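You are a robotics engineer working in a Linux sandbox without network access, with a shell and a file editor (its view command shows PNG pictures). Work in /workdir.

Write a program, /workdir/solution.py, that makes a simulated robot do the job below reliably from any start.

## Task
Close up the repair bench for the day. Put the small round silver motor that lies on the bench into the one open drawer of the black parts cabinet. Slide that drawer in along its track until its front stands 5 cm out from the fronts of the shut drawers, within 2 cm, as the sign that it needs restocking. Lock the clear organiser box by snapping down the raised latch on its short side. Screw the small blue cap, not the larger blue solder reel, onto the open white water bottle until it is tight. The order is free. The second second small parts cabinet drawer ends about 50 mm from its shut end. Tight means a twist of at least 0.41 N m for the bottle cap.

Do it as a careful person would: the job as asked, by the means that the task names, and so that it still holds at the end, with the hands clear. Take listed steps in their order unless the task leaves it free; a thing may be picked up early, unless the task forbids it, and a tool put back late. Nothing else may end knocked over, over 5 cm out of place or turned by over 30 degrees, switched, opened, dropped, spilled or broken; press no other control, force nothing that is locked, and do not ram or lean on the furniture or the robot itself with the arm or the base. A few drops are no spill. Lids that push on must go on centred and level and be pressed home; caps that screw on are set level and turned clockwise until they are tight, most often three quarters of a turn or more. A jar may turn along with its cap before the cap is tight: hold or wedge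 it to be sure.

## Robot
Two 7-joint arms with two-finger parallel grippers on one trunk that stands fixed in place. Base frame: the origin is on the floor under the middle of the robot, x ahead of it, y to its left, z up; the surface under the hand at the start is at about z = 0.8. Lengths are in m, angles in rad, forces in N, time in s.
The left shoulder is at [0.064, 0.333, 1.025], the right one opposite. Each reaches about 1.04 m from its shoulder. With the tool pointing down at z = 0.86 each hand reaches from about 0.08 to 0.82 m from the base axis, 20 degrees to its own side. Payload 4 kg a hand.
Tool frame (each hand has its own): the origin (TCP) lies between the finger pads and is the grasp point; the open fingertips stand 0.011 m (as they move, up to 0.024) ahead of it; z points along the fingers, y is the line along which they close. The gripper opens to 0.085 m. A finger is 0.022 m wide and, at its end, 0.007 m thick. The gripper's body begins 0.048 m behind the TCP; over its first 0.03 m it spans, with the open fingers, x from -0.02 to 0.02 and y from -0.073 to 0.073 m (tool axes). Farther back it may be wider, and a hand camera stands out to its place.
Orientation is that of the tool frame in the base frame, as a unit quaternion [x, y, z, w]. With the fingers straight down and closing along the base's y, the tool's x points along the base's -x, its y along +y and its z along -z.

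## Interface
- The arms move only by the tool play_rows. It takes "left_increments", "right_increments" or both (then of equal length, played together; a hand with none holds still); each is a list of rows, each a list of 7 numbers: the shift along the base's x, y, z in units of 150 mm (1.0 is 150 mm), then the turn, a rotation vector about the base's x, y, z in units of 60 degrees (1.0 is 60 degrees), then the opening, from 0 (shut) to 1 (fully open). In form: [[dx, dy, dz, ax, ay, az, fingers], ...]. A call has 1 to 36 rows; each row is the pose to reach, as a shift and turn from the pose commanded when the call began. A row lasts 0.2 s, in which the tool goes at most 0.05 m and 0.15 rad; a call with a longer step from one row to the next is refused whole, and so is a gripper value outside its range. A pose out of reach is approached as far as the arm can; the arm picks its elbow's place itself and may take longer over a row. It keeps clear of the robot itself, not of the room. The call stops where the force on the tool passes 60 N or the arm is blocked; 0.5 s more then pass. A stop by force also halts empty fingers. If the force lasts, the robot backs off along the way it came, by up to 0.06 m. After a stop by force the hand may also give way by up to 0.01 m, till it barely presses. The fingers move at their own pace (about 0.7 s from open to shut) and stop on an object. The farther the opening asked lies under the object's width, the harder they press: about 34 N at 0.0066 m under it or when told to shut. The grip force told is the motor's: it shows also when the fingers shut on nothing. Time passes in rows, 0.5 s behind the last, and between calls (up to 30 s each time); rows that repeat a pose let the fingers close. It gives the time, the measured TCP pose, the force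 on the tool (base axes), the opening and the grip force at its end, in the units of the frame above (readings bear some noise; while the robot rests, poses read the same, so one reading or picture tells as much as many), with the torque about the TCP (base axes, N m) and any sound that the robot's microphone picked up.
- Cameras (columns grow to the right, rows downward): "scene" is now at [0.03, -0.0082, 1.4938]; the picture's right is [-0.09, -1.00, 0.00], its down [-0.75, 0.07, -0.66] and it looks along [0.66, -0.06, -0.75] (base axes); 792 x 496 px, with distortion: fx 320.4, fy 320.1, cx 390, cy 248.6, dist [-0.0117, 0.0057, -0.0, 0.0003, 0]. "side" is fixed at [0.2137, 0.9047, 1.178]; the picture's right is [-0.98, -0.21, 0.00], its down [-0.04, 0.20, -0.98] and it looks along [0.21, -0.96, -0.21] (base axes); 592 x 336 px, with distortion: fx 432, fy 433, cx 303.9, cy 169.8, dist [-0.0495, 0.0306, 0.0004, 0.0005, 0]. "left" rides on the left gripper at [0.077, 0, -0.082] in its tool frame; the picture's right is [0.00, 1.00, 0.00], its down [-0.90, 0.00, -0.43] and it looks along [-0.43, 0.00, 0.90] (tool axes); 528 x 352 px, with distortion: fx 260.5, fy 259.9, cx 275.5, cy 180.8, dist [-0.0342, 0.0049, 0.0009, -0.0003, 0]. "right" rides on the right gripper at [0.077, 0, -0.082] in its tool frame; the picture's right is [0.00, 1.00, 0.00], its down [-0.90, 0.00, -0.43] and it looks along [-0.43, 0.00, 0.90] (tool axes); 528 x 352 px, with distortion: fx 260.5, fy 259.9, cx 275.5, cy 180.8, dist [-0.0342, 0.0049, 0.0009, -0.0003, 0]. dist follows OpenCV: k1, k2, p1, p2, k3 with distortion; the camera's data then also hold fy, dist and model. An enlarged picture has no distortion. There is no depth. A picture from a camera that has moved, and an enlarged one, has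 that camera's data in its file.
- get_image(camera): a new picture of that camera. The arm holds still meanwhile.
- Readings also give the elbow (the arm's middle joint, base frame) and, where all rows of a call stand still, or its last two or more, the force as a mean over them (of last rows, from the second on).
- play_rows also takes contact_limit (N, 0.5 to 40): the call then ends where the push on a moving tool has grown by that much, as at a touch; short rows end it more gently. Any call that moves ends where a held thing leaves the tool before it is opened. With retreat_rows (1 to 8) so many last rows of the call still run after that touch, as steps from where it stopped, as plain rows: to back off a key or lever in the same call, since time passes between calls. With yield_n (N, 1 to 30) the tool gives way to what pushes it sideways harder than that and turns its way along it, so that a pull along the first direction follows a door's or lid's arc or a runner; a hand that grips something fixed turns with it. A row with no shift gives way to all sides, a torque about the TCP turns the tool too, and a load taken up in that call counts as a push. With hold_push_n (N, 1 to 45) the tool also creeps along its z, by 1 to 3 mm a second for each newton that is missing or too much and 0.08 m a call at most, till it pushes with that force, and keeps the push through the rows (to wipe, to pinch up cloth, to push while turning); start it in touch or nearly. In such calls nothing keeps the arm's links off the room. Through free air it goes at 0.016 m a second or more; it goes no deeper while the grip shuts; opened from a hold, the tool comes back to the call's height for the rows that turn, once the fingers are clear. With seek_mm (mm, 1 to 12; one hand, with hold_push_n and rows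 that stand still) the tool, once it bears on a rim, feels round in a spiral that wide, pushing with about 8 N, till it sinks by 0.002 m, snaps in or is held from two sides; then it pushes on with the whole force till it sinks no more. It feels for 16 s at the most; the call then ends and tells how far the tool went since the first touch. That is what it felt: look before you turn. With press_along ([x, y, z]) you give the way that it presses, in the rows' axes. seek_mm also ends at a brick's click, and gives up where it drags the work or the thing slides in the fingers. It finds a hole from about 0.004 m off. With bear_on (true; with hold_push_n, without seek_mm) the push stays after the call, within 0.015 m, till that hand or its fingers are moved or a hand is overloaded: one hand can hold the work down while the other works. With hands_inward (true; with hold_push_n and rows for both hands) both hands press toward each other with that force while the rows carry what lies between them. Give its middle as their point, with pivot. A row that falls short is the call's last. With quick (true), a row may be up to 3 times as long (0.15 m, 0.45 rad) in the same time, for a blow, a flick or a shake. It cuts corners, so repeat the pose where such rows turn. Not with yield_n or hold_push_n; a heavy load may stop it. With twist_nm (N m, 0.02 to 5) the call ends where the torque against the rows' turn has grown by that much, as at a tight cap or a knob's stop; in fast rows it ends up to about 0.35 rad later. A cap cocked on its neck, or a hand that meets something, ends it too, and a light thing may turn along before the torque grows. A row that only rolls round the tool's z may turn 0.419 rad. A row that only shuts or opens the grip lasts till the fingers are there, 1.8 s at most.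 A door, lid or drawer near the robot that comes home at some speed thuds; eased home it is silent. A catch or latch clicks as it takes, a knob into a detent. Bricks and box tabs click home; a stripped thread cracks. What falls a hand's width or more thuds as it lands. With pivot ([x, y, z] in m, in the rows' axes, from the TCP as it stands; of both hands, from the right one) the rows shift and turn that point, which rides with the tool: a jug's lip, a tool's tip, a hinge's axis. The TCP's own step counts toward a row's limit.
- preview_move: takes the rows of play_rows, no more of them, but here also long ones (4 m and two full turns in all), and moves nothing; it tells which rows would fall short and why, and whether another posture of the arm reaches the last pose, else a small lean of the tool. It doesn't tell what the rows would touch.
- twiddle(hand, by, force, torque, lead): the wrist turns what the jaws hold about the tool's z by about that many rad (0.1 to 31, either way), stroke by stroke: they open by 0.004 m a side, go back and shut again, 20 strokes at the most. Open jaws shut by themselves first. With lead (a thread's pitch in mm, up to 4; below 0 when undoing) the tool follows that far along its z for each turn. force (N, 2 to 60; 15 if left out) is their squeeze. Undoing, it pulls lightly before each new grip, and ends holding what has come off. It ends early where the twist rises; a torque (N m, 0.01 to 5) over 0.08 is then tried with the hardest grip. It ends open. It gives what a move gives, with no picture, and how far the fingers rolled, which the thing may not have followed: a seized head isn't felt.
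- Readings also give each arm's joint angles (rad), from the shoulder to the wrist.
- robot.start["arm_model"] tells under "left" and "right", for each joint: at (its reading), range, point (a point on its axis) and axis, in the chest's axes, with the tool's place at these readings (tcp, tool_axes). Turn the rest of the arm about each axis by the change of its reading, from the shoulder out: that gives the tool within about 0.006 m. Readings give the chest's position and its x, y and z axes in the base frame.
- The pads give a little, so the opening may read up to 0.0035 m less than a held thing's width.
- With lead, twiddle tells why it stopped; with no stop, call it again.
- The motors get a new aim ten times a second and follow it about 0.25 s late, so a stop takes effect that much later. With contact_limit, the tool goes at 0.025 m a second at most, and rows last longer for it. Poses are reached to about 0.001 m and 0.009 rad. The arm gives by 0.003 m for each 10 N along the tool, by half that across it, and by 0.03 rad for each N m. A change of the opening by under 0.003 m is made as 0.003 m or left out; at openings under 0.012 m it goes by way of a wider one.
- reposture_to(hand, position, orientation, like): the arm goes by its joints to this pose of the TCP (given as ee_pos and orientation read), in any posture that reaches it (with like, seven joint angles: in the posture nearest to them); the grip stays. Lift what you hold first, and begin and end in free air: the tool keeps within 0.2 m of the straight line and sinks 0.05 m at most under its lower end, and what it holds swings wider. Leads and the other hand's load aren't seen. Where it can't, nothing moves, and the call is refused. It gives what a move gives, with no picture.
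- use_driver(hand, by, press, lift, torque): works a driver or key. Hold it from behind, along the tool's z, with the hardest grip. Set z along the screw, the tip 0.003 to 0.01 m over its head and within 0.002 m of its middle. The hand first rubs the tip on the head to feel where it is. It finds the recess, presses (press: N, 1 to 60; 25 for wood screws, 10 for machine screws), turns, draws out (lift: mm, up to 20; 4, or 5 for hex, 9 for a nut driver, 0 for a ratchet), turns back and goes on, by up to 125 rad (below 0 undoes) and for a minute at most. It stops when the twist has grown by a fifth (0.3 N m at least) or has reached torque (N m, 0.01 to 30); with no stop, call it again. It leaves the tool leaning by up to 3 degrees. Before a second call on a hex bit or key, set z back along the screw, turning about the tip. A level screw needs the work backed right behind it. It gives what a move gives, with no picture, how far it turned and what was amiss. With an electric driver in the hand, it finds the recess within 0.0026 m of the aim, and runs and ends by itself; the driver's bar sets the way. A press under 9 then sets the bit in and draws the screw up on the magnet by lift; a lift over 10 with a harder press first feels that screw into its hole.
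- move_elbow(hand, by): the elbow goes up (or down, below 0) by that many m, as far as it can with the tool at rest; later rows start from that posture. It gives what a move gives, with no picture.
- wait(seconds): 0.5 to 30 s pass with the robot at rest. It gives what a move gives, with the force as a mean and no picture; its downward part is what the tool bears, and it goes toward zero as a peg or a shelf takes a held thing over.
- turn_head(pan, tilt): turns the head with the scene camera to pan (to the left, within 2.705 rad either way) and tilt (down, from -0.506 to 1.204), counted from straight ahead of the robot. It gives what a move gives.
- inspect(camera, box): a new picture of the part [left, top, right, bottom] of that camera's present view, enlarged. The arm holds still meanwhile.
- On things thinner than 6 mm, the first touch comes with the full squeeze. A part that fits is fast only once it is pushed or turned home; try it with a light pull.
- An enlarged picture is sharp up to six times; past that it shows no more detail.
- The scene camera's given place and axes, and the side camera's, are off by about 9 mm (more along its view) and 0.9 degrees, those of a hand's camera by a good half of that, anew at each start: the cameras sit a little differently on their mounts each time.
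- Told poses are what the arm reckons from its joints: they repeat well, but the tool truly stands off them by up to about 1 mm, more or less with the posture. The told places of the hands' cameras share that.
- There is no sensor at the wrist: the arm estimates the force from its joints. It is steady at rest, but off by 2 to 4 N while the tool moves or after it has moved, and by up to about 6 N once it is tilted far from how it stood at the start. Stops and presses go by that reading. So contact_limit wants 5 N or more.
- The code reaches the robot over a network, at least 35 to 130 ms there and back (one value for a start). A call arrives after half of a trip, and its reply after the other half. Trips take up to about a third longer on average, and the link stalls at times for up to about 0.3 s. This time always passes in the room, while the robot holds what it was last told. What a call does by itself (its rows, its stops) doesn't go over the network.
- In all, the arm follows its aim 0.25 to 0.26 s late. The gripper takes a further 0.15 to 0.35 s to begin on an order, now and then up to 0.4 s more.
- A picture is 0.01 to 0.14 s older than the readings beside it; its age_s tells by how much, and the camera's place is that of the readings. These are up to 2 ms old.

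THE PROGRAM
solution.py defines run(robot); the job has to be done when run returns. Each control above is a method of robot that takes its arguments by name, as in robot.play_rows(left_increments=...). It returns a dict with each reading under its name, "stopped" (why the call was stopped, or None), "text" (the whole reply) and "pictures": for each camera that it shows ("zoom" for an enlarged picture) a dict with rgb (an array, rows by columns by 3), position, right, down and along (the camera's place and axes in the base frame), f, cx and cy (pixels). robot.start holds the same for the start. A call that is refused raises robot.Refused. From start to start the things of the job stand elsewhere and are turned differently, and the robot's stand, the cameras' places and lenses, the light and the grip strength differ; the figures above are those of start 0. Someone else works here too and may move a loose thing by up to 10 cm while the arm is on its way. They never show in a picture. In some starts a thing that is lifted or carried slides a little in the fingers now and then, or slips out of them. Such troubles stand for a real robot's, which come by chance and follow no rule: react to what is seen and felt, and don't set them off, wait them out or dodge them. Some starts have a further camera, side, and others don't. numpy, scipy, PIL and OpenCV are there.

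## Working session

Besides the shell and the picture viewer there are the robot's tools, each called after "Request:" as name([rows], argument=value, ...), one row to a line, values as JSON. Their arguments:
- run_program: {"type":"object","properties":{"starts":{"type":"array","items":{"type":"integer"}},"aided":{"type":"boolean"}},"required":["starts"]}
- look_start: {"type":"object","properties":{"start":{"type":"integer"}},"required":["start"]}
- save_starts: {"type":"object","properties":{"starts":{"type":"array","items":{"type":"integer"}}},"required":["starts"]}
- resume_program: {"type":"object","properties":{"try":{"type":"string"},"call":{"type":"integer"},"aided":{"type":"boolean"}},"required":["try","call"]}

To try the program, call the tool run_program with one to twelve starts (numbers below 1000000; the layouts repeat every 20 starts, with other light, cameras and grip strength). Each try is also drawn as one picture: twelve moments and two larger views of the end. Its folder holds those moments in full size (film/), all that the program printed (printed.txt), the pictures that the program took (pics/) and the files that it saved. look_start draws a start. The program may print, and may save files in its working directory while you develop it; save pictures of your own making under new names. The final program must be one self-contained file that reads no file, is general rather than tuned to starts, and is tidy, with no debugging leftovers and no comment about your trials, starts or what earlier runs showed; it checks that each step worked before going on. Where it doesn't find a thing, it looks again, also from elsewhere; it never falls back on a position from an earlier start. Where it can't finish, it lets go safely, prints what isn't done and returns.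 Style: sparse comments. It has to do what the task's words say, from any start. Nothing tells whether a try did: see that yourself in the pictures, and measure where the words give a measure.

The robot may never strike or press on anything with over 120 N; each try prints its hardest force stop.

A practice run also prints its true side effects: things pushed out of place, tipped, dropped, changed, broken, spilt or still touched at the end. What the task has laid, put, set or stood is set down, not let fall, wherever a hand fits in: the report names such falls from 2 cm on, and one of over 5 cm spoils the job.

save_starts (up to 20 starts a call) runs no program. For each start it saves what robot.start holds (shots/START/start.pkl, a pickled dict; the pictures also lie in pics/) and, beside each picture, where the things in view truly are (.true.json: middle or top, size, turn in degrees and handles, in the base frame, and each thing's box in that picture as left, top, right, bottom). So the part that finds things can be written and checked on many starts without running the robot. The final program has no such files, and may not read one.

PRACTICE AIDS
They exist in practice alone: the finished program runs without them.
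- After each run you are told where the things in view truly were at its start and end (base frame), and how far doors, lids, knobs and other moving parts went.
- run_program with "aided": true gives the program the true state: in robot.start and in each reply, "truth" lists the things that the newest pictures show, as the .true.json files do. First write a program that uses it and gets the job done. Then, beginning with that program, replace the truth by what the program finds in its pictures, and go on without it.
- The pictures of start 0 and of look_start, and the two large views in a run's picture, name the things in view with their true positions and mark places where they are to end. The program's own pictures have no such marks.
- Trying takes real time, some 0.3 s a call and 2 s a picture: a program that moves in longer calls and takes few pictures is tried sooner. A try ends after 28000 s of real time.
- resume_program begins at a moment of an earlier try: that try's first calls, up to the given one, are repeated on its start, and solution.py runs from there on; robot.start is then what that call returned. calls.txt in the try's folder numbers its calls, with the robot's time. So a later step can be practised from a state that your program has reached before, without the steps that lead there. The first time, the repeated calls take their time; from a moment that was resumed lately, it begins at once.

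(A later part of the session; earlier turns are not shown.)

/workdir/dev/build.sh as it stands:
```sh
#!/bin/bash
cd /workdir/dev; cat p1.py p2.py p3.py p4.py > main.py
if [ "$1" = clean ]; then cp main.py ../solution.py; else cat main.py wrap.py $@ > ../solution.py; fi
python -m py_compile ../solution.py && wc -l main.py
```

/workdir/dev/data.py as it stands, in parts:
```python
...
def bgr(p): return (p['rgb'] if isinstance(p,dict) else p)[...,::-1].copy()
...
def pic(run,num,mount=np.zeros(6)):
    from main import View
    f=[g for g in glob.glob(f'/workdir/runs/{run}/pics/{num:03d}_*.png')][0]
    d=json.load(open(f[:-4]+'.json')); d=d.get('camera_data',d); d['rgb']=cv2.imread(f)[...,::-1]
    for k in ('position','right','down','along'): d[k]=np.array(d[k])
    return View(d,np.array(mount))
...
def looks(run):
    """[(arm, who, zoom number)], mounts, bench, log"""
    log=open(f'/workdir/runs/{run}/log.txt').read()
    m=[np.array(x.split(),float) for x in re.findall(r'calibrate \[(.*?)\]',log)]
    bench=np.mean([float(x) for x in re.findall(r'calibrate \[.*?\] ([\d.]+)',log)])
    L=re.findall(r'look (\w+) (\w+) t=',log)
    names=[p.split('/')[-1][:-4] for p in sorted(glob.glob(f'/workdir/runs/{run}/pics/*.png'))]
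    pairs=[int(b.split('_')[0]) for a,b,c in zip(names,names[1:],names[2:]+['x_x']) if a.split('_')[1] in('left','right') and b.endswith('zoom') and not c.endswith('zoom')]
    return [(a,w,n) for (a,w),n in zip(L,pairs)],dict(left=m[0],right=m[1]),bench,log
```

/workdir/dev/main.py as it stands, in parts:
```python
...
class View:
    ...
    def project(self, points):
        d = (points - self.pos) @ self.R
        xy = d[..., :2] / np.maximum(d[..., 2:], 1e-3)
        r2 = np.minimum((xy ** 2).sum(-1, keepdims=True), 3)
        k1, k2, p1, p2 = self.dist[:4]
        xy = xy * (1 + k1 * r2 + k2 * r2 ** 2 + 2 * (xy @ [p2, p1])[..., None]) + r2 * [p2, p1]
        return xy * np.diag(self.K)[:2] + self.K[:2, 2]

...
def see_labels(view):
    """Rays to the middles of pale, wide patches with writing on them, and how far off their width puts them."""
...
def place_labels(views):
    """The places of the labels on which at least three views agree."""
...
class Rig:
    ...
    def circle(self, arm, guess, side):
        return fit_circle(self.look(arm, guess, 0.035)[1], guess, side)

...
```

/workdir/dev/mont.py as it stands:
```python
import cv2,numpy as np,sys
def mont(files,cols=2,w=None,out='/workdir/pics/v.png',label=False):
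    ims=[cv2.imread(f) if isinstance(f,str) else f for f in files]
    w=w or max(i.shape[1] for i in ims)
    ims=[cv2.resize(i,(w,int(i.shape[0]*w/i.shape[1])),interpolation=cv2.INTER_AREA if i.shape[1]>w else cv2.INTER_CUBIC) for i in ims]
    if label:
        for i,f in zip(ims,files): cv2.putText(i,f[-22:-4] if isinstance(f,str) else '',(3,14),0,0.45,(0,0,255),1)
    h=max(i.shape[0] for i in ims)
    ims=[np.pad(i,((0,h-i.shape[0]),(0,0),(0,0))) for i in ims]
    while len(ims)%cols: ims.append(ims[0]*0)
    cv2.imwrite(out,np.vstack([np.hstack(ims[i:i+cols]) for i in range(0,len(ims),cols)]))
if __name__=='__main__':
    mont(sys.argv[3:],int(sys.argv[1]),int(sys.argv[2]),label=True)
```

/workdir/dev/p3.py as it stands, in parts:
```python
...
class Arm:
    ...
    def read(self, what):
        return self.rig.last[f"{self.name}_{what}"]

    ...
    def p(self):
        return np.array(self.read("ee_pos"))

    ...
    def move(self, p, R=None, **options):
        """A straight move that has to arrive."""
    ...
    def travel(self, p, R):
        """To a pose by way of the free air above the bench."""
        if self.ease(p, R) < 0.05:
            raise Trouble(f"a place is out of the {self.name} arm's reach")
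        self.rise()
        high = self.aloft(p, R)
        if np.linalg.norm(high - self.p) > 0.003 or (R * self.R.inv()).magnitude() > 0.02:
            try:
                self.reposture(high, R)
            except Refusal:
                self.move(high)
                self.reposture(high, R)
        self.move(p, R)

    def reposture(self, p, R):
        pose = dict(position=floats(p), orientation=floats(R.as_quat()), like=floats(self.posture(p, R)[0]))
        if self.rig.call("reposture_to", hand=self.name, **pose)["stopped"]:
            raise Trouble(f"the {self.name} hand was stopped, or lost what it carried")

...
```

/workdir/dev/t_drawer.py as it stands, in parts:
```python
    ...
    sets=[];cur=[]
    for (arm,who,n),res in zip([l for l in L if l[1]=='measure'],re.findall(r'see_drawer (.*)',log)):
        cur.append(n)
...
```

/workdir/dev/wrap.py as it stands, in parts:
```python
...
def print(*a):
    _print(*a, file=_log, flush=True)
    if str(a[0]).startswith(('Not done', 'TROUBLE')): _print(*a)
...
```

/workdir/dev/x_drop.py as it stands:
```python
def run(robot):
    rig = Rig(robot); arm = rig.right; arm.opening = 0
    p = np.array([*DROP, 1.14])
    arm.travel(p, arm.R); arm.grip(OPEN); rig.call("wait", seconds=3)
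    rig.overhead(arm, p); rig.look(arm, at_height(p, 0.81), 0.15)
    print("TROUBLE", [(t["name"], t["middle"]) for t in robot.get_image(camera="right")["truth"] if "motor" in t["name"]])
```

Request:
resume_program(try="028_start90", call=116, aided=true)

```text
start 90: the program crashed; ended at 245 s after 9 calls; force stops 0; side effects: none; picture: runs/030_start90/film.png
truly, at the start (base frame, m): rumble motor middle [0.331, -0.014, 0.81], turned -40.0 degrees; second second small parts cabinet drawer inside top [0.787, -0.332, 0.958], turned -90.0 degrees; second second small parts cabinet drawer middle [0.785, -0.332, 0.975], slid to 0.1248 (shut 0.0, open 0.125); organiser latch middle [0.597, 0.265, 0.845], turned to 80.0 degrees (shut 0.0, open 80.0); water bottle middle [0.36, 0.169, 0.914], turned -122.0 degrees; bottle cap middle [0.32, -0.09, 0.808], turned -90.0 degrees; circuit board middle [0.53, -0.14, 0.809], turned -90.0 degrees
truly, at the end (base frame, m): rumble motor middle [0.411, -0.247, 0.81], turned 104.0 degrees; second second small parts cabinet drawer inside top [0.787, -0.332, 0.958], turned -90.0 degrees; second second small parts cabinet drawer middle [0.785, -0.332, 0.975], slid to 0.1248 (shut 0.0, open 0.125); organiser latch middle [0.597, 0.276, 0.833], turned to -0.0 degrees (shut 0.0, open 80.0); water bottle middle [0.36, 0.169, 0.914], turned -122.0 degrees; spray bottle trigger middle [0.615, -0.488, 1.025], turned to -0.0 degrees (shut 0.0, open 20.0); direction pad middle [0.527, 0.502, 0.806], turned -90.0 degrees; compartment divider middle [0.54, 0.457, 0.821], turned -90.0 degrees; flex film bag middle [0.559, 0.432, 0.841], its own corners [[0.534, 0.469, 0.842], [0.538, 0.392, 0.837],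 [0.577, 0.402, 0.842], [0.586, 0.466, 0.841]], 100% lying open; rear cover middle [0.49, -0.255, 0.808], turned -86.0 degrees; tested stamp middle [0.5, -0.435, 0.838], turned 0.0 degrees; direction pad middle [0.544, 0.476, 0.806], turned -65.0 degrees; flex film bag middle [0.566, 0.423, 0.84], its own corners [[0.531, 0.474, 0.841], [0.534, 0.377, 0.835], [0.598, 0.374, 0.841], [0.602, 0.467, 0.837]], 100% lying open; cleaning brush middle [0.56, -0.37, 0.808], turned 0.0 degrees; spray bottle middle [0.615, -0.525, 0.935], turned -90.0 degrees; organiser lid middle [0.587, 0.397, 0.849], turned to -0.0 degrees (shut 0.0, open 185.0)
truly, parts that move: second second small parts cabinet drawer slides from 0 (shut) to 125 (open) mm: 124.8 at the start, 124.8 to 124.8 on the way, 124.8 at the end; organiser latch turns from 0 (shut) to 80 (open) degrees: 80 at the start, -0 to 80 on the way, -0 at the end; organiser lid turns from 0 (shut) to 185 (open) degrees: -0 at the start, -0 to -0 on the way, -0 at the end; spray bottle trigger turns from 0 (shut) to 20 (open) degrees: -0 at the start, -0 to -0 on the way, -0 at the end
Traceback (most recent call last):
  File "solution.py", line 1290, in run
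    print("TROUBLE", [(t["name"], t["middle"]) for t in robot.get_image(camera="right")["truth"] if "motor" in t["name"]])
                                  ~^^^^^^^^^^
KeyError: 'middle'
```

```bash
cd /workdir/dev; echo "DROP=(0.62,-0.26)" > x_par.py; ./build.sh x_drop.py x_par.py
```

```text
1217 main.py
```

Request:
resume_program(try="028_start90", call=116, aided=true)

```text
start 90: the program crashed; ended at 245 s after 9 calls; force stops 0; side effects: shell was pushed out of place; picture: runs/031_start90/film.png
truly, at the start (base frame, m): rumble motor middle [0.331, -0.014, 0.81], turned -40.0 degrees; second second small parts cabinet drawer inside top [0.787, -0.332, 0.958], turned -90.0 degrees; second second small parts cabinet drawer middle [0.785, -0.332, 0.975], slid to 0.1248 (shut 0.0, open 0.125); organiser latch middle [0.597, 0.265, 0.845], turned to 80.0 degrees (shut 0.0, open 80.0); water bottle middle [0.36, 0.169, 0.914], turned -122.0 degrees; bottle cap middle [0.32, -0.09, 0.808], turned -90.0 degrees; circuit board middle [0.53, -0.14, 0.809], turned -90.0 degrees
truly, at the end (base frame, m): rumble motor middle [0.669, -0.313, 0.814], turned -99.0 degrees; second second small parts cabinet drawer inside top [0.787, -0.332, 0.958], turned -90.0 degrees; second second small parts cabinet drawer middle [0.785, -0.332, 0.975], slid to 0.1248 (shut 0.0, open 0.125); organiser latch middle [0.597, 0.276, 0.833], turned to -0.0 degrees (shut 0.0, open 80.0); water bottle middle [0.36, 0.169, 0.914], turned -122.0 degrees; spray bottle trigger middle [0.615, -0.488, 1.025], turned to -0.0 degrees (shut 0.0, open 20.0); top left small parts cabinet drawer middle [0.91, -0.235, 1.048], slid to 0.0 (shut 0.0, open 0.125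); top second small parts cabinet drawer middle [0.91, -0.332, 1.048], slid to 0.0 (shut 0.0, open 0.125); stick module middle [0.871, -0.237, 0.967], turned -90.0 degrees; direction pad middle [0.527, 0.502, 0.806], turned -90.0 degrees; face button middle [0.857, -0.41, 0.963], turned -112.0 degrees; compartment divider middle [0.54, 0.457, 0.821], turned -90.0 degrees; flex film bag middle [0.559, 0.432, 0.841], its own corners [[0.534, 0.469, 0.842], [0.538, 0.392, 0.837], [0.577, 0.402, 0.842], [0.586, 0.466, 0.841]], 100% lying open; top third small parts cabinet drawer middle [0.91, -0.429, 1.048], slid to 0.0 (shut 0.0, open 0.125); second left small parts cabinet drawer middle [0.91, -0.235, 0.975], slid to 0.0 (shut 0.0, open 0.125); rear cover middle [0.53, -0.28, 0.808], turned -101.0 degrees
truly, parts that move: second second small parts cabinet drawer slides from 0 (shut) to 125 (open) mm: 124.8 at the start, 124.8 to 124.8 on the way, 124.8 at the end; organiser latch turns from 0 (shut) to 80 (open) degrees: 80 at the start, -0 to 80 on the way, -0 at the end; organiser lid turns from 0 (shut) to 185 (open) degrees: -0 at the start, -0 to -0 on the way, -0 at the end; top left small parts cabinet drawer slides from 0 (shut) to 125 (open) mm: 0 at the start, 0 to 0 on the way, 0 at the end; top second small parts cabinet drawer slides from 0 (shut) to 125 (open) mm: 0 at the start, 0 to 0 on the way, 0 at the end; second left small parts cabinet drawer slides from 0 (shut) to 125 (open) mm: 0 at the start, 0 to 0 on the way, 0 at the end; top third small parts cabinet drawer slides from 0 (shut) to 125 (open) mm: 0 at the start, 0 to 0 on the way, 0 at the end; spray bottle trigger turns from 0 (shut) to 20 (open) degrees: -0 at the start, -0 to -0 on the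 way, -0 at the end
Traceback (most recent call last):
  File "solution.py", line 1290, in run
    print("TROUBLE", [(t["name"], t["middle"]) for t in robot.get_image(camera="right")["truth"] if "motor" in t["name"]])
                                  ~^^^^^^^^^^
KeyError: 'middle'
```

```bash
cd /workdir/runs; python ../dev/mont.py 3 520 029_start90/pics/*zoom.png 030_start90/pics/*zoom.png 031_start90/pics/*zoom.png
```

```text
(no output)
```

View /workdir/pics/v.png

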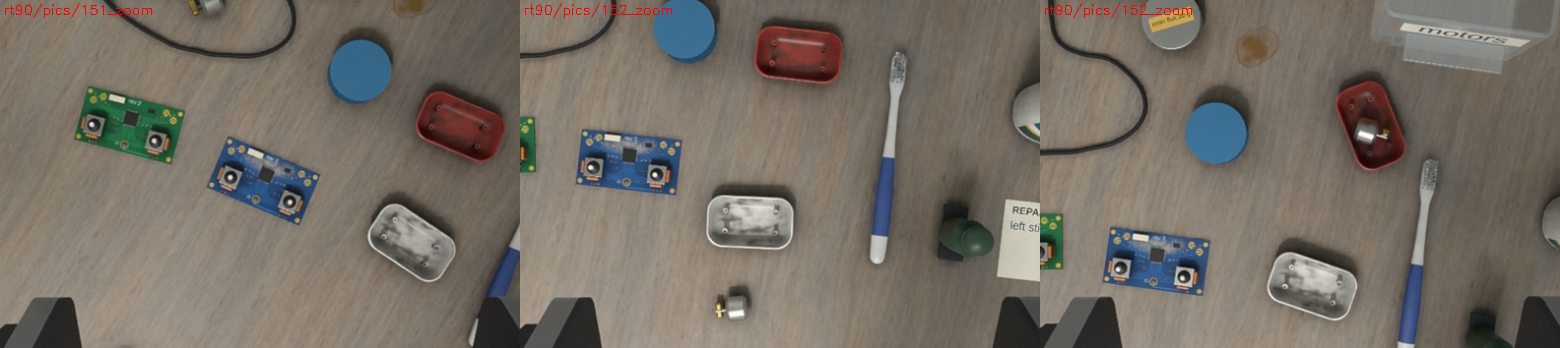

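```bash
cd /workdir/dev; python - <<'E'
s=open('p3.py').read()
a='''                self.reposture(high, R)
        self.move(p, R)
'''
assert s.count(a)==1
s=s.replace(a,'''                self.reposture(high, R)
        self.move(p, R, **({"contact_limit": 15} if high[2] - p[2] > 0.1 else {}))
''').replace('"""To a pose by way of the free air above the bench."""','"""To a pose by way of the free air above the bench; a long way down ends at a touch."""')
open('p3.py','w').write(s)
E
./build.sh
```

```text
1217 main.py
```

Request:
run_program(starts=[95,100,101,102,103,104], aided=true)

```text
start 95: the program ran to its end; ended at 917 s after 420 calls; force stops 0; side effects: none; picture: runs/032_start95/film.png
truly, at the start (base frame, m): rumble motor middle [0.382, -0.306, 0.81], turned -31.0 degrees; second second small parts cabinet drawer inside top [0.837, -0.282, 0.958], turned -90.0 degrees; second second small parts cabinet drawer middle [0.835, -0.282, 0.975], slid to 0.1248 (shut 0.0, open 0.125); organiser latch middle [0.647, 0.315, 0.845], turned to 80.0 degrees (shut 0.0, open 80.0); water bottle middle [0.389, 0.325, 0.914], turned 97.0 degrees; bottle cap middle [0.37, -0.04, 0.808], turned -90.0 degrees
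truly, at the end (base frame, m): rumble motor middle [0.383, -0.246, 0.81], turned -29.0 degrees; second second small parts cabinet drawer inside top [0.913, -0.282, 0.958], turned -90.0 degrees; second second small parts cabinet drawer middle [0.911, -0.282, 0.975], slid to 0.0485 (shut 0.0, open 0.125); organiser latch middle [0.647, 0.326, 0.833], turned to -0.0 degrees (shut 0.0, open 80.0); water bottle middle [0.389, 0.325, 0.914], turned 96.0 degrees; bottle cap middle [0.389, 0.325, 1.024], turned 147.0 degrees; spray bottle trigger middle [0.665, -0.438, 1.025], turned to -0.0 degrees (shut 0.0, open 20.0); compartment divider middle [0.59, 0.507, 0.821], turned -90.0 degrees; direction pad middle [0.577, 0.552, 0.806], turned -90.0 degrees; flex film bag middle [0.609, 0.482, 0.841], its own corners [[0.584, 0.519, 0.842], [0.588, 0.442, 0.837], [0.627, 0.452, 0.842], [0.636, 0.516, 0.841]], 100% lying open; repair ticket middle [0.55, -0.48, 0.8], turned -90.0 degrees; spray bottle middle [0.665, -0.475, 0.935], turned -90.0 degrees; flex film bag middle [0.616, 0.473, 0.84], its own corners [[0.581, 0.524, 0.841], [0.584, 0.427, 0.835], [0.648, 0.424, 0.841], [0.652, 0.517, 0.837]], 100% lying open; direction pad middle [0.594, 0.526, 0.806], turned -65.0 degrees; tested stamp middle [0.55, -0.385, 0.838], turned 0.0 degrees; organiser lid middle [0.637, 0.447, 0.849], turned to -0.0 degrees (shut 0.0, open 185.0)
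truly, parts that move: second second small parts cabinet drawer slides from 0 (shut) to 125 (open) mm: 124.8 at the start, 48.5 to 124.8 on the way, 48.5 at the end; organiser latch turns from 0 (shut) to 80 (open) degrees: 80 at the start, -0 to 80 on the way, -0 at the end; spray bottle trigger turns from 0 (shut) to 20 (open) degrees: -0 at the start, -0 to -0 on the way, -0 at the end; organiser lid turns from 0 (shut) to 185 (open) degrees: -0 at the start, -0 to -0 on the way, -0 at the end; top second small parts cabinet drawer slides from 0 (shut) to 125 (open) mm: 0 at the start, 0 to 0 on the way, 0 at the end; top left small parts cabinet drawer slides from 0 (shut) to 125 (open) mm: 0 at the start, 0 to 0 on the way, 0 at the end; top third small parts cabinet drawer slides from 0 (shut) to 125 (open) mm: 0 at the start, 0 to 0 on the way, 0 at the end; second third small parts cabinet drawer slides from 0 (shut) to 125 (open) mm: 0 at the start, 0 to 0 on the way, 0 at the end
TROUBLE the right hand does not hold what it should ['store_motor:938', 'pick_motor:913', 'take:612', 'check_load:624']
TROUBLE the hand was stopped above the drawer ['store_motor:943']
TROUBLE the hand was stopped above the drawer ['store_motor:943']
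TROUBLE the hand was stopped above the drawer ['store_motor:943']
TROUBLE the hand was stopped above the drawer ['store_motor:943']
TROUBLE the hand was stopped above the drawer ['store_motor:943']
Not done: putting the motor into the drawer (the hand was stopped above the drawer).

start 100: the program ran to its end; ended at 554 s after 290 calls; force stops 0; side effects: none; picture: runs/032_start100/film.png
truly, at the start (base frame, m): rumble motor middle [0.375, 0.052, 0.81], turned -94.0 degrees; second second small parts cabinet drawer inside top [0.787, -0.282, 0.958], turned -90.0 degrees; second second small parts cabinet drawer middle [0.785, -0.282, 0.975], slid to 0.1248 (shut 0.0, open 0.125); organiser latch middle [0.597, 0.315, 0.845], turned to 80.0 degrees (shut 0.0, open 80.0); water bottle middle [0.442, 0.17, 0.914], turned -103.0 degrees; bottle cap middle [0.32, -0.04, 0.808], turned -90.0 degrees; circuit board middle [0.53, -0.09, 0.809], turned -90.0 degrees; spray bottle trigger middle [0.615, -0.438, 1.025], turned to -0.0 degrees (shut 0.0, open 20.0)
truly, at the end (base frame, m): rumble motor middle [0.862, -0.28, 0.968], turned -2.0 degrees; second second small parts cabinet drawer middle [0.863, -0.282, 0.975], slid to 0.0469 (shut 0.0, open 0.125); organiser latch middle [0.597, 0.326, 0.833], turned to -0.0 degrees (shut 0.0, open 80.0); water bottle middle [0.44, 0.168, 0.914], turned -107.0 degrees; spray bottle trigger middle [0.615, -0.438, 1.025], turned to -0.0 degrees (shut 0.0, open 20.0); spray bottle middle [0.615, -0.475, 0.935], turned -90.0 degrees; flex film bag middle [0.559, 0.482, 0.841], its own corners [[0.534, 0.519, 0.842], [0.538, 0.442, 0.837], [0.577, 0.452, 0.842], [0.586, 0.516, 0.841]],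 100% lying open; compartment divider middle [0.54, 0.507, 0.821], turned -90.0 degrees; direction pad middle [0.527, 0.552, 0.806], turned -90.0 degrees; flex film bag middle [0.566, 0.473, 0.84], its own corners [[0.531, 0.524, 0.841], [0.534, 0.427, 0.835], [0.598, 0.424, 0.841], [0.602, 0.517, 0.837]], 100% lying open; repair ticket middle [0.5, -0.48, 0.8], turned -90.0 degrees; direction pad middle [0.544, 0.526, 0.806], turned -65.0 degrees; tested stamp middle [0.5, -0.385, 0.838], turned 0.0 degrees; organiser lid middle [0.587, 0.447, 0.849], turned to -0.0 degrees (shut 0.0, open 185.0); compartment divider middle [0.54, 0.391, 0.821], turned -90.0 degrees; battery cover middle [0.584, 0.499, 0.805], turned -91.0 degrees
truly, parts that move: second second small parts cabinet drawer slides from 0 (shut) to 125 (open) mm: 124.8 at the start, 46.9 to 124.8 on the way, 46.9 at the end; organiser latch turns from 0 (shut) to 80 (open) degrees: 80 at the start, -0 to 80 on the way, -0 at the end; spray bottle trigger turns from 0 (shut) to 20 (open) degrees: -0 at the start, -0 to -0 on the way, -0 at the end; organiser lid turns from 0 (shut) to 185 (open) degrees: -0 at the start, -0 to -0 on the way, -0 at the end; top second small parts cabinet drawer slides from 0 (shut) to 125 (open) mm: 0 at the start, 0 to 0 on the way, 0 at the end; top left small parts cabinet drawer slides from 0 (shut) to 125 (open) mm: 0 at the start, 0 to 0 on the way, 0 at the end; top third small parts cabinet drawer slides from 0 (shut) to 125 (open) mm: 0 at the start, 0 to 0 on the way, 0 at the end; second left small parts cabinet drawer slides from 0 (shut) to 125 (open) mm: 0 at the start, 0 to 0 on the way, 0 at the end

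start 101: the program ran to its end; ended at 515 s after 267 calls; force stops 0; side effects: none; picture: runs/032_start101/film.png
truly, at the start (base frame, m): rumble motor middle [0.423, -0.067, 0.81], turned -151.0 degrees; second second small parts cabinet drawer middle [0.785, -0.232, 0.975], slid to 0.1248 (shut 0.0, open 0.125); organiser latch middle [0.597, 0.365, 0.845], turned to 80.0 degrees (shut 0.0, open 80.0); water bottle middle [0.555, 0.224, 0.914], turned -167.0 degrees; bottle cap middle [0.32, 0.01, 0.808], turned -90.0 degrees; circuit board middle [0.53, -0.04, 0.809], turned -90.0 degrees; spray bottle trigger middle [0.615, -0.388, 1.025], turned to -0.0 degrees (shut 0.0, open 20.0); rear cover middle [0.53, -0.18, 0.808], turned -101.0 degrees
truly, at the end (base frame, m): rumble motor middle [0.834, -0.231, 0.968], turned 169.0 degrees; second second small parts cabinet drawer middle [0.858, -0.232, 0.975], slid to 0.0521 (shut 0.0, open 0.125); organiser latch middle [0.597, 0.376, 0.833], turned to -0.0 degrees (shut 0.0, open 80.0); water bottle middle [0.554, 0.225, 0.914], turned -168.0 degrees; spray bottle trigger middle [0.615, -0.388, 1.025], turned to -0.0 degrees (shut 0.0, open 20.0); flex film bag middle [0.559, 0.532, 0.841], its own corners [[0.534, 0.569, 0.842], [0.538, 0.492, 0.837], [0.577, 0.502, 0.842], [0.586, 0.566, 0.841]], 100% lying open; flex film bag middle [0.566, 0.523, 0.84], its own corners [[0.531, 0.574, 0.841], [0.534, 0.477, 0.835], [0.598, 0.474, 0.841], [0.602, 0.567, 0.837]], 100% lying open; direction pad middle [0.527, 0.602, 0.806], turned -90.0 degrees; organiser lid middle [0.587, 0.497, 0.849], turned to -0.0 degrees (shut 0.0, open 185.0); direction pad middle [0.544, 0.576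, 0.806], turned -65.0 degrees; spray bottle middle [0.615, -0.425, 0.935], turned -90.0 degrees; compartment divider middle [0.54, 0.441, 0.821], turned -90.0 degrees; boot-shaped trigger middle [0.58, 0.483, 0.824], turned -90.0 degrees; repair ticket middle [0.5, -0.43, 0.8], turned -90.0 degrees; glossy ribbed trigger middle [0.58, 0.457, 0.834], turned -90.0 degrees; pointed trigger middle [0.58, 0.467, 0.825], turned -89.0 degrees
truly, parts that move: second second small parts cabinet drawer slides from 0 (shut) to 125 (open) mm: 124.8 at the start, 52.1 to 124.8 on the way, 52.1 at the end; organiser latch turns from 0 (shut) to 80 (open) degrees: 80 at the start, -0 to 80 on the way, -0 at the end; spray bottle trigger turns from 0 (shut) to 20 (open) degrees: -0 at the start, -0 to -0 on the way, -0 at the end; organiser lid turns from 0 (shut) to 185 (open) degrees: -0 at the start, -0 to -0 on the way, -0 at the end; top second small parts cabinet drawer slides from 0 (shut) to 125 (open) mm: 0 at the start, 0 to 0 on the way, 0 at the end; top third small parts cabinet drawer slides from 0 (shut) to 125 (open) mm: 0 at the start, 0 to 0 on the way, 0 at the end; top left small parts cabinet drawer slides from 0 (shut) to 125 (open) mm: 0 at the start, 0 to 0 on the way, 0 at the end; second third small parts cabinet drawer slides from 0 (shut) to 125 (open) mm: 0 at the start, 0 to 0 on the way, 0 at the end

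start 102: the program ran to its end; ended at 882 s after 488 calls; force stops 0; side effects: none; picture: runs/032_start102/film.png
truly, at the start (base frame, m): rumble motor middle [0.465, -0.201, 0.81], turned 159.0 degrees; second second small parts cabinet drawer inside top [0.837, -0.232, 0.958], turned -90.0 degrees; second second small parts cabinet drawer middle [0.835, -0.232, 0.975], slid to 0.1248 (shut 0.0, open 0.125); organiser latch middle [0.647, 0.365, 0.845], turned to 80.0 degrees (shut 0.0, open 80.0); water bottle middle [0.413, 0.336, 0.914], turned 168.0 degrees; bottle cap middle [0.37, 0.01, 0.808], turned -90.0 degrees
truly, at the end (base frame, m): rumble motor middle [0.465, -0.201, 0.81], turned 159.0 degrees; second second small parts cabinet drawer inside top [0.837, -0.232, 0.958], turned -90.0 degrees; second second small parts cabinet drawer middle [0.835, -0.232, 0.975], slid to 0.1248 (shut 0.0, open 0.125); organiser latch middle [0.647, 0.376, 0.833], turned to -0.0 degrees (shut 0.0, open 80.0); water bottle middle [0.415, 0.336, 0.914], turned 161.0 degrees; bottle cap middle [0.415, 0.336, 1.023], turned 130.0 degrees; spray bottle trigger middle [0.665, -0.388, 1.025], turned to -0.0 degrees (shut 0.0, open 20.0); flex film bag middle [0.609, 0.532, 0.841], its own corners [[0.584, 0.569, 0.842], [0.588, 0.492, 0.837], [0.627, 0.502, 0.842], [0.636, 0.566, 0.841]], 100% lying open; compartment divider middle [0.59, 0.557, 0.821], turned -90.0 degrees; flex film bag middle [0.616, 0.523, 0.84], its own corners [[0.581, 0.574, 0.841], [0.584, 0.477, 0.835], [0.648, 0.474, 0.841], [0.652, 0.567, 0.837]], 100% lying open; direction pad middle [0.577, 0.602, 0.806], turned -90.0 degrees; direction pad middle [0.594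, 0.576, 0.806], turned -65.0 degrees; organiser lid middle [0.637, 0.497, 0.849], turned to -0.0 degrees (shut 0.0, open 185.0); compartment divider middle [0.59, 0.441, 0.821], turned -90.0 degrees; repair ticket middle [0.55, -0.43, 0.8], turned -90.0 degrees; spray bottle middle [0.665, -0.425, 0.935], turned -90.0 degrees
truly, parts that move: second second small parts cabinet drawer slides from 0 (shut) to 125 (open) mm: 124.8 at the start, 124.8 to 124.8 on the way, 124.8 at the end; organiser latch turns from 0 (shut) to 80 (open) degrees: 80 at the start, -0 to 80 on the way, -0 at the end; spray bottle trigger turns from 0 (shut) to 20 (open) degrees: -0 at the start, -0 to -0 on the way, -0 at the end; organiser lid turns from 0 (shut) to 185 (open) degrees: -0 at the start, -0 to -0 on the way, -0 at the end; top second small parts cabinet drawer slides from 0 (shut) to 125 (open) mm: 0 at the start, 0 to 0 on the way, 0 at the end; top right small parts cabinet drawer slides from 0 (shut) to 125 (open) mm: 0 at the start, 0 to 0 on the way, 0 at the end; second right small parts cabinet drawer slides from 0 (shut) to 125 (open) mm: 0 at the start, 0 to 0 on the way, 0 at the end; top third small parts cabinet drawer slides from 0 (shut) to 125 (open) mm: 0 at the start, 0 to 0 on the way, 0 at the end
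TROUBLE a place is out of the right arm's reach ['store_motor:936', 'g:1245', 'motor_in_drawer:921', 'travel:584']
TROUBLE a place is out of the right arm's reach ['store_motor:936', 'g:1245', 'motor_in_drawer:921', 'travel:584']
TROUBLE a place is out of the right arm's reach ['store_motor:936', 'g:1245', 'motor_in_drawer:921', 'travel:584']
TROUBLE a place is out of the right arm's reach ['store_motor:936', 'g:1245', 'motor_in_drawer:921', 'travel:584']
TROUBLE a place is out of the right arm's reach ['store_motor:936', 'g:1245', 'motor_in_drawer:921', 'travel:584']
TROUBLE a place is out of the right arm's reach ['store_motor:936', 'g:1245', 'motor_in_drawer:921', 'travel:584']
Not done: putting the motor into the drawer (a place is out of the right arm's reach).
TROUBLE a place is out of the right arm's reach ['set_drawer:962', 'travel:584']
TROUBLE a place is out of the right arm's reach ['set_drawer:962', 'travel:584']
TROUBLE a place is out of the right arm's reach ['set_drawer:962', 'travel:584']
TROUBLE a place is out of the right arm's reach ['set_drawer:962', 'travel:584']
TROUBLE a place is out of the right arm's reach ['set_drawer:962', 'travel:584']
TROUBLE a place is out of the right arm's reach ['set_drawer:962', 'travel:584']
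Not done: setting the drawer 5 cm out (a place is out of the right arm's reach).

start 103: the program ran to its end; ended at 880 s after 409 calls; force stops 0; side effects: none; picture: runs/032_start103/film.png
truly, at the start (base frame, m): rumble motor middle [0.327, 0.058, 0.81], turned 28.0 degrees; second second small parts cabinet drawer inside top [0.837, -0.282, 0.958], turned -90.0 degrees; second second small parts cabinet drawer middle [0.835, -0.282, 0.975], slid to 0.1248 (shut 0.0, open 0.125); organiser latch middle [0.647, 0.315, 0.845], turned to 80.0 degrees (shut 0.0, open 80.0); water bottle middle [0.568, 0.185, 0.914], turned 89.0 degrees; bottle cap middle [0.37, -0.04, 0.808], turned -90.0 degrees
truly, at the end (base frame, m): rumble motor middle [0.38, 0.072, 0.81], turned 30.0 degrees; second second small parts cabinet drawer middle [0.909, -0.282, 0.975], slid to 0.0509 (shut 0.0, open 0.125); organiser latch middle [0.647, 0.326, 0.833], turned to -0.0 degrees (shut 0.0, open 80.0); water bottle middle [0.567, 0.185, 0.914], turned 87.0 degrees; spray bottle trigger middle [0.665, -0.438, 1.025], turned to -0.0 degrees (shut 0.0, open 20.0); compartment divider middle [0.59, 0.507, 0.821], turned -90.0 degrees; direction pad middle [0.577, 0.552, 0.806], turned -90.0 degrees; flex film bag middle [0.609, 0.482, 0.841], its own corners [[0.584, 0.519, 0.842], [0.588, 0.442, 0.837], [0.627, 0.452, 0.842], [0.636, 0.516, 0.841]], 100% lying open; repair ticket middle [0.55, -0.48, 0.8], turned -90.0 degrees; spray bottle middle [0.665, -0.475, 0.935], turned -90.0 degrees; flex film bag middle [0.616, 0.473, 0.84], its own corners [[0.581, 0.524, 0.841], [0.584, 0.427, 0.835], [0.648, 0.424, 0.841], [0.652, 0.517, 0.837]],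 100% lying open; direction pad middle [0.594, 0.526, 0.806], turned -65.0 degrees; tested stamp middle [0.55, -0.385, 0.838], turned 0.0 degrees; organiser lid middle [0.637, 0.447, 0.849], turned to -0.0 degrees (shut 0.0, open 185.0); compartment divider middle [0.59, 0.391, 0.821], turned -90.0 degrees; boot-shaped trigger middle [0.63, 0.433, 0.824], turned -90.0 degrees
truly, parts that move: second second small parts cabinet drawer slides from 0 (shut) to 125 (open) mm: 124.8 at the start, 50.9 to 124.8 on the way, 50.9 at the end; organiser latch turns from 0 (shut) to 80 (open) degrees: 80 at the start, -0 to 80 on the way, -0 at the end; spray bottle trigger turns from 0 (shut) to 20 (open) degrees: -0 at the start, -0 to -0 on the way, -0 at the end; organiser lid turns from 0 (shut) to 185 (open) degrees: -0 at the start, -0 to -0 on the way, -0 at the end; top second small parts cabinet drawer slides from 0 (shut) to 125 (open) mm: 0 at the start, 0 to 0 on the way, 0 at the end; top left small parts cabinet drawer slides from 0 (shut) to 125 (open) mm: 0 at the start, 0 to 0 on the way, 0 at the end; top third small parts cabinet drawer slides from 0 (shut) to 125 (open) mm: 0 at the start, 0 to 0 on the way, 0 at the end; second left small parts cabinet drawer slides from 0 (shut) to 125 (open) mm: 0 at the start, 0 to 0 on the way, 0 at the end
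TROUBLE the hand was stopped above the drawer ['store_motor:943']
TROUBLE the right hand does not hold what it should ['store_motor:938', 'pick_motor:913', 'take:612', 'check_load:624']
TROUBLE the hand was stopped above the drawer ['store_motor:943']
TROUBLE the hand was stopped above the drawer ['store_motor:943']
TROUBLE the hand was stopped above the drawer ['store_motor:943']
TROUBLE the hand was stopped above the drawer ['store_motor:943']
Not done: putting the motor into the drawer (the hand was stopped above the drawer).

start 104: the program ran to its end; ended at 531 s after 264 calls; force stops 0; side effects: none; picture: runs/032_start104/film.png
truly, at the start (base frame, m): rumble motor middle [0.39, -0.138, 0.81], turned 153.0 degrees; second second small parts cabinet drawer inside top [0.787, -0.282, 0.958], turned -90.0 degrees; second second small parts cabinet drawer middle [0.785, -0.282, 0.975], slid to 0.1248 (shut 0.0, open 0.125); organiser latch middle [0.597, 0.315, 0.845], turned to 80.0 degrees (shut 0.0, open 80.0); water bottle middle [0.334, 0.083, 0.914], turned -71.0 degrees; bottle cap middle [0.32, -0.04, 0.808], turned -90.0 degrees; circuit board middle [0.53, -0.09, 0.809], turned -90.0 degrees; circuit board middle [0.53, 0.04, 0.809], turned -82.0 degrees
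truly, at the end (base frame, m): rumble motor middle [0.849, -0.283, 0.968], turned 0.0 degrees; second second small parts cabinet drawer middle [0.858, -0.282, 0.975], slid to 0.0521 (shut 0.0, open 0.125); organiser latch middle [0.597, 0.326, 0.833], turned to -0.0 degrees (shut 0.0, open 80.0); water bottle middle [0.333, 0.082, 0.914], turned -72.0 degrees; spray bottle trigger middle [0.615, -0.438, 1.025], turned to -0.0 degrees (shut 0.0, open 20.0); spray bottle middle [0.615, -0.475, 0.935], turned -90.0 degrees; flex film bag middle [0.559, 0.482, 0.841], its own corners [[0.534, 0.519, 0.842], [0.538, 0.442, 0.837], [0.577, 0.452, 0.842], [0.586, 0.516, 0.841]], 100% lying open; compartment divider middle [0.54, 0.507, 0.821], turned -90.0 degrees; direction pad middle [0.527, 0.552, 0.806], turned -90.0 degrees; flex film bag middle [0.566, 0.473, 0.84], its own corners [[0.531, 0.524, 0.841], [0.534, 0.427, 0.835], [0.598, 0.424, 0.841], [0.602, 0.517, 0.837]], 100% lying open; repair ticket middle [0.5, -0.48, 0.8], turned -90.0 degrees; direction pad middle [0.544, 0.526, 0.806], turned -65.0 degrees; tested stamp middle [0.5, -0.385, 0.838], turned 0.0 degrees; organiser lid middle [0.587, 0.447, 0.849], turned to -0.0 degrees (shut 0.0, open 185.0); compartment divider middle [0.54, 0.391, 0.821], turned -90.0 degrees; boot-shaped trigger middle [0.58, 0.433, 0.824], turned -90.0 degrees
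truly, parts that move: second second small parts cabinet drawer slides from 0 (shut) to 125 (open) mm: 124.8 at the start, 52.1 to 124.8 on the way, 52.1 at the end; organiser latch turns from 0 (shut) to 80 (open) degrees: 80 at the start, -0 to 80 on the way, -0 at the end; spray bottle trigger turns from 0 (shut) to 20 (open) degrees: -0 at the start, -0 to -0 on the way, -0 at the end; organiser lid turns from 0 (shut) to 185 (open) degrees: -0 at the start, -0 to -0 on the way, -0 at the end; top second small parts cabinet drawer slides from 0 (shut) to 125 (open) mm: 0 at the start, 0 to 0 on the way, 0 at the end; top left small parts cabinet drawer slides from 0 (shut) to 125 (open) mm: 0 at the start, 0 to 0 on the way, 0 at the end; top third small parts cabinet drawer slides from 0 (shut) to 125 (open) mm: 0 at the start, 0 to 0 on the way, 0 at the end; second third small parts cabinet drawer slides from 0 (shut) to 125 (open) mm: 0 at the start, 0 to 0 on the way, 0 at the end
```

```bash
cd /workdir/runs; for s in 95 103 102; do echo "=== $s"; grep "calibrate\|Drawer\|see_cab" 032_start$s/log.txt | cut -c1-150 | head -6;  grep "'contact_limit': 6" 032_start$s/log.txt | grep "play_ r" | cut -c1-150 | head -4; done; echo; grep -h "'contact_limit': 6" 02[48]*/log.txt 032_start10[014]/log.txt | grep "play_ r" | sed 's/.*p=//' | cut -c1-62
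```

```text
=== 95
   calibrate [0.0051 0.0031 0.0063 0.0128 0.0043 0.0038] 0.7987
   calibrate [-0.0007  0.0002 -0.0054  0.0022  0.0066 -0.0034] 0.8021
   see_cabinet [ 0.8602 -0.3672  0.9692]
   see_drawer Drawer(label=array([ 0.7561, -0.2802,  0.9873]), inward=array([ 1.    ,  0.0012, -0.    ]), out=np.float64(0.13201032655022737))
   see_drawer Drawer(label=array([ 0.7627, -0.2804,  1.0046]), inward=array([1.    , 0.0021, 0.    ]), out=np.float64(0.1250730330035264))
   see_drawer Drawer(label=array([ 0.8395, -0.2799,  1.0044]), inward=array([1.    , 0.0015, 0.    ]), out=np.float64(0.04943219406703989))
   t=311 play_ r {'contact_limit': 6} p=[ 0.8081 -0.2808  0.9999] w=0.0205 F=[1.6, -0.1, 1.2] Tz=0.11 q7=-0.086  stopped in row 2 (right hand): the fo
   t=333 play_ r {'contact_limit': 6} p=[ 0.3801 -0.2424  0.8279] w=0.0205 F=[-1.3, 0.0, 1.0] Tz=0.03 q7=-0.749  stopped in row 2 (right hand): the fo
   t=392 play_ r {'contact_limit': 6} p=[ 0.8082 -0.2807  0.9998] w=0.0205 F=[0.3, -1.2, 1.9] Tz=0.12 q7=-0.086  stopped in row 2 (right hand): the fo
   t=415 play_ r {'contact_limit': 6} p=[ 0.3787 -0.2423  0.8278] w=0.0205 F=[0.1, -1.1, 2.3] Tz=0.04 q7=-0.784  stopped in row 2 (right hand): the fo
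=== 103
   calibrate [ 0.0012 -0.0013  0.0074  0.001   0.0023  0.0112] 0.7999
   calibrate [-0.006   0.0018  0.0099 -0.      0.011   0.0011] 0.8000
   see_cabinet [ 0.8543 -0.3661  0.9464]
   see_drawer Drawer(label=array([ 0.7656, -0.2785,  0.9975]), inward=array([ 1.    , -0.0017,  0.    ]), out=np.float64(0.11961544433944452))
   see_drawer Drawer(label=array([ 0.7606, -0.2818,  1.0041]), inward=array([ 1.    , -0.0074,  0.    ]), out=np.float64(0.12418295710463831))
   see_drawer Drawer(label=array([ 0.8347, -0.2818,  1.0038]), inward=array([1.    , 0.0004, 0.    ]), out=np.float64(0.051089856797747135))
   t=254 play_ r {'contact_limit': 6} p=[ 0.8183 -0.2788  1.0025] w=0.0203 F=[1.7, -1.6, 1.3] Tz=0.05 q7=-0.089  stopped in row 2 (right hand): the fo
   t=275 play_ r {'contact_limit': 6} p=[0.3233 0.054  0.8269] w=0.0203 F=[1.1, -0.3, 1.5] Tz=0.09 q7=-0.468  stopped in row 2 (right hand): the force
   t=379 play_ r {'contact_limit': 6} p=[ 0.8172 -0.2792  1.002 ] w=0.0203 F=[0.6, -1.5, 0.9] Tz=-0.1 q7=-0.084  stopped in row 2 (right hand): the fo
   t=401 play_ r {'contact_limit': 6} p=[0.3742 0.0723 0.8275] w=0.0203 F=[0.7, -1.2, 1.9] Tz=0.08 q7=-0.403  stopped in row 2 (right hand): the force
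=== 102
   calibrate [-0.0045  0.0019  0.0083  0.005   0.0021  0.0121] 0.8012
   calibrate [ 0.0032  0.0007 -0.0026  0.0026 -0.0038  0.0005] 0.7991
   see_cabinet [ 0.8335 -0.3672  0.9604]
   see_drawer Drawer(label=array([ 0.8849, -0.4251,  0.9321]), inward=array([0.6141, 0.7893, 0.    ]), out=np.float64(0.07784023065722882))
   see_cabinet [ 0.8335 -0.3672  0.9604]
   see_drawer Drawer(label=array([ 0.8847, -0.4249,  0.9326]), inward=array([ 0.6248,  0.7808, -0.    ]), out=np.float64(0.07572127956120864))

[ 0.7103 -0.2803  0.9998] w=0.0204 F=[-0.8, 0.6, 1.5] Tz=-0.14
[ 0.7641 -0.3317  0.998 ] w=0.0205 F=[-1.5, 0.1, 1.1] Tz=0.02 
[ 0.7617 -0.2811  0.9989] w=0.0204 F=[-1.4, -2.0, 1.7] Tz=0.03
[ 0.7648 -0.2811  0.999 ] w=0.0204 F=[-1.3, -0.6, 2.0] Tz=0.21
[ 0.7654 -0.283   1.0001] w=0.02 F=[-1.8, 0.8, -1.3] Tz=0.0 q7
[ 0.7134 -0.3301  0.9992] w=0.0203 F=[-2.0, -1.5, 1.4] Tz=0.2 
[ 0.7633 -0.2802  1.0001] w=0.0204 F=[0.7, -2.8, 1.3] Tz=0.14 
[ 0.7613 -0.332   0.9991] w=0.0204 F=[0.2, -1.1, -0.3] Tz=0.23
[ 0.8134 -0.2321  0.9987] w=0.0204 F=[-0.8, -0.4, -0.3] Tz=0.0
[ 0.7658 -0.2819  0.9988] w=0.0203 F=[-2.6, 2.3, 1.7] Tz=0.04 
[ 0.7594 -0.2314  0.9979] w=0.0199 F=[2.0, -0.5, -0.8] Tz=0.18
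[ 0.7618 -0.2822  0.9988] w=0.0204 F=[0.6, 0.9, -0.8] Tz=-0.14
```

```bash
cd /workdir/dev; cat > t_lab4.py <<'E'
import sys
from data import *
import main as M
ims=[]
for run in sys.argv[1:]:
    L,mounts,bench,log=looks(run)
    names=sorted((int(p.split('/')[-1].split('_')[0]),p.split('_')[-1][:-4]) for p in glob.glob(f'/workdir/runs/{run}/pics/*.png'))
    k=[r!='None' for r in re.findall(r'see_drawer (.*)',log)].index(True)+1
    pairs=[b[0] for a,b,c in zip(names,names[1:],names[2:]+[(0,'')]) if a[1]=='right' and b[1]=='zoom' and c[1]!='zoom'][:k]
    V=[pic(run,n,mounts['right']) for n in pairs]
    print(run,k,(M.place_labels(V)*1000).round().astype(int).tolist())
    for v in V[:3]:
        im=bgr(v.rgb)
        for ray,far in M.see_labels(v): cv2.circle(im,tuple(int(c) for c in v.project(v.pos+ray*far)),5,(0,0,255),2)
        ims.append(im)
mont(ims,3,480)
E
python t_lab4.py 032_start102 032_start103
```

```text
032_start102 4 [[886, -328, 1004], [885, -425, 1005], [885, -425, 932], [886, -328, 931], [885, -425, 859], [877, -329, 869], [761, -230, 1004], [888, -328, 856]]
032_start103 4 [[885, -379, 1004], [886, -476, 1003], [885, -476, 931], [884, -184, 932], [886, -476, 857], [884, -379, 932], [885, -281, 931], [766, -279, 997], [888, -379, 854], [881, -477, 838]]
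```

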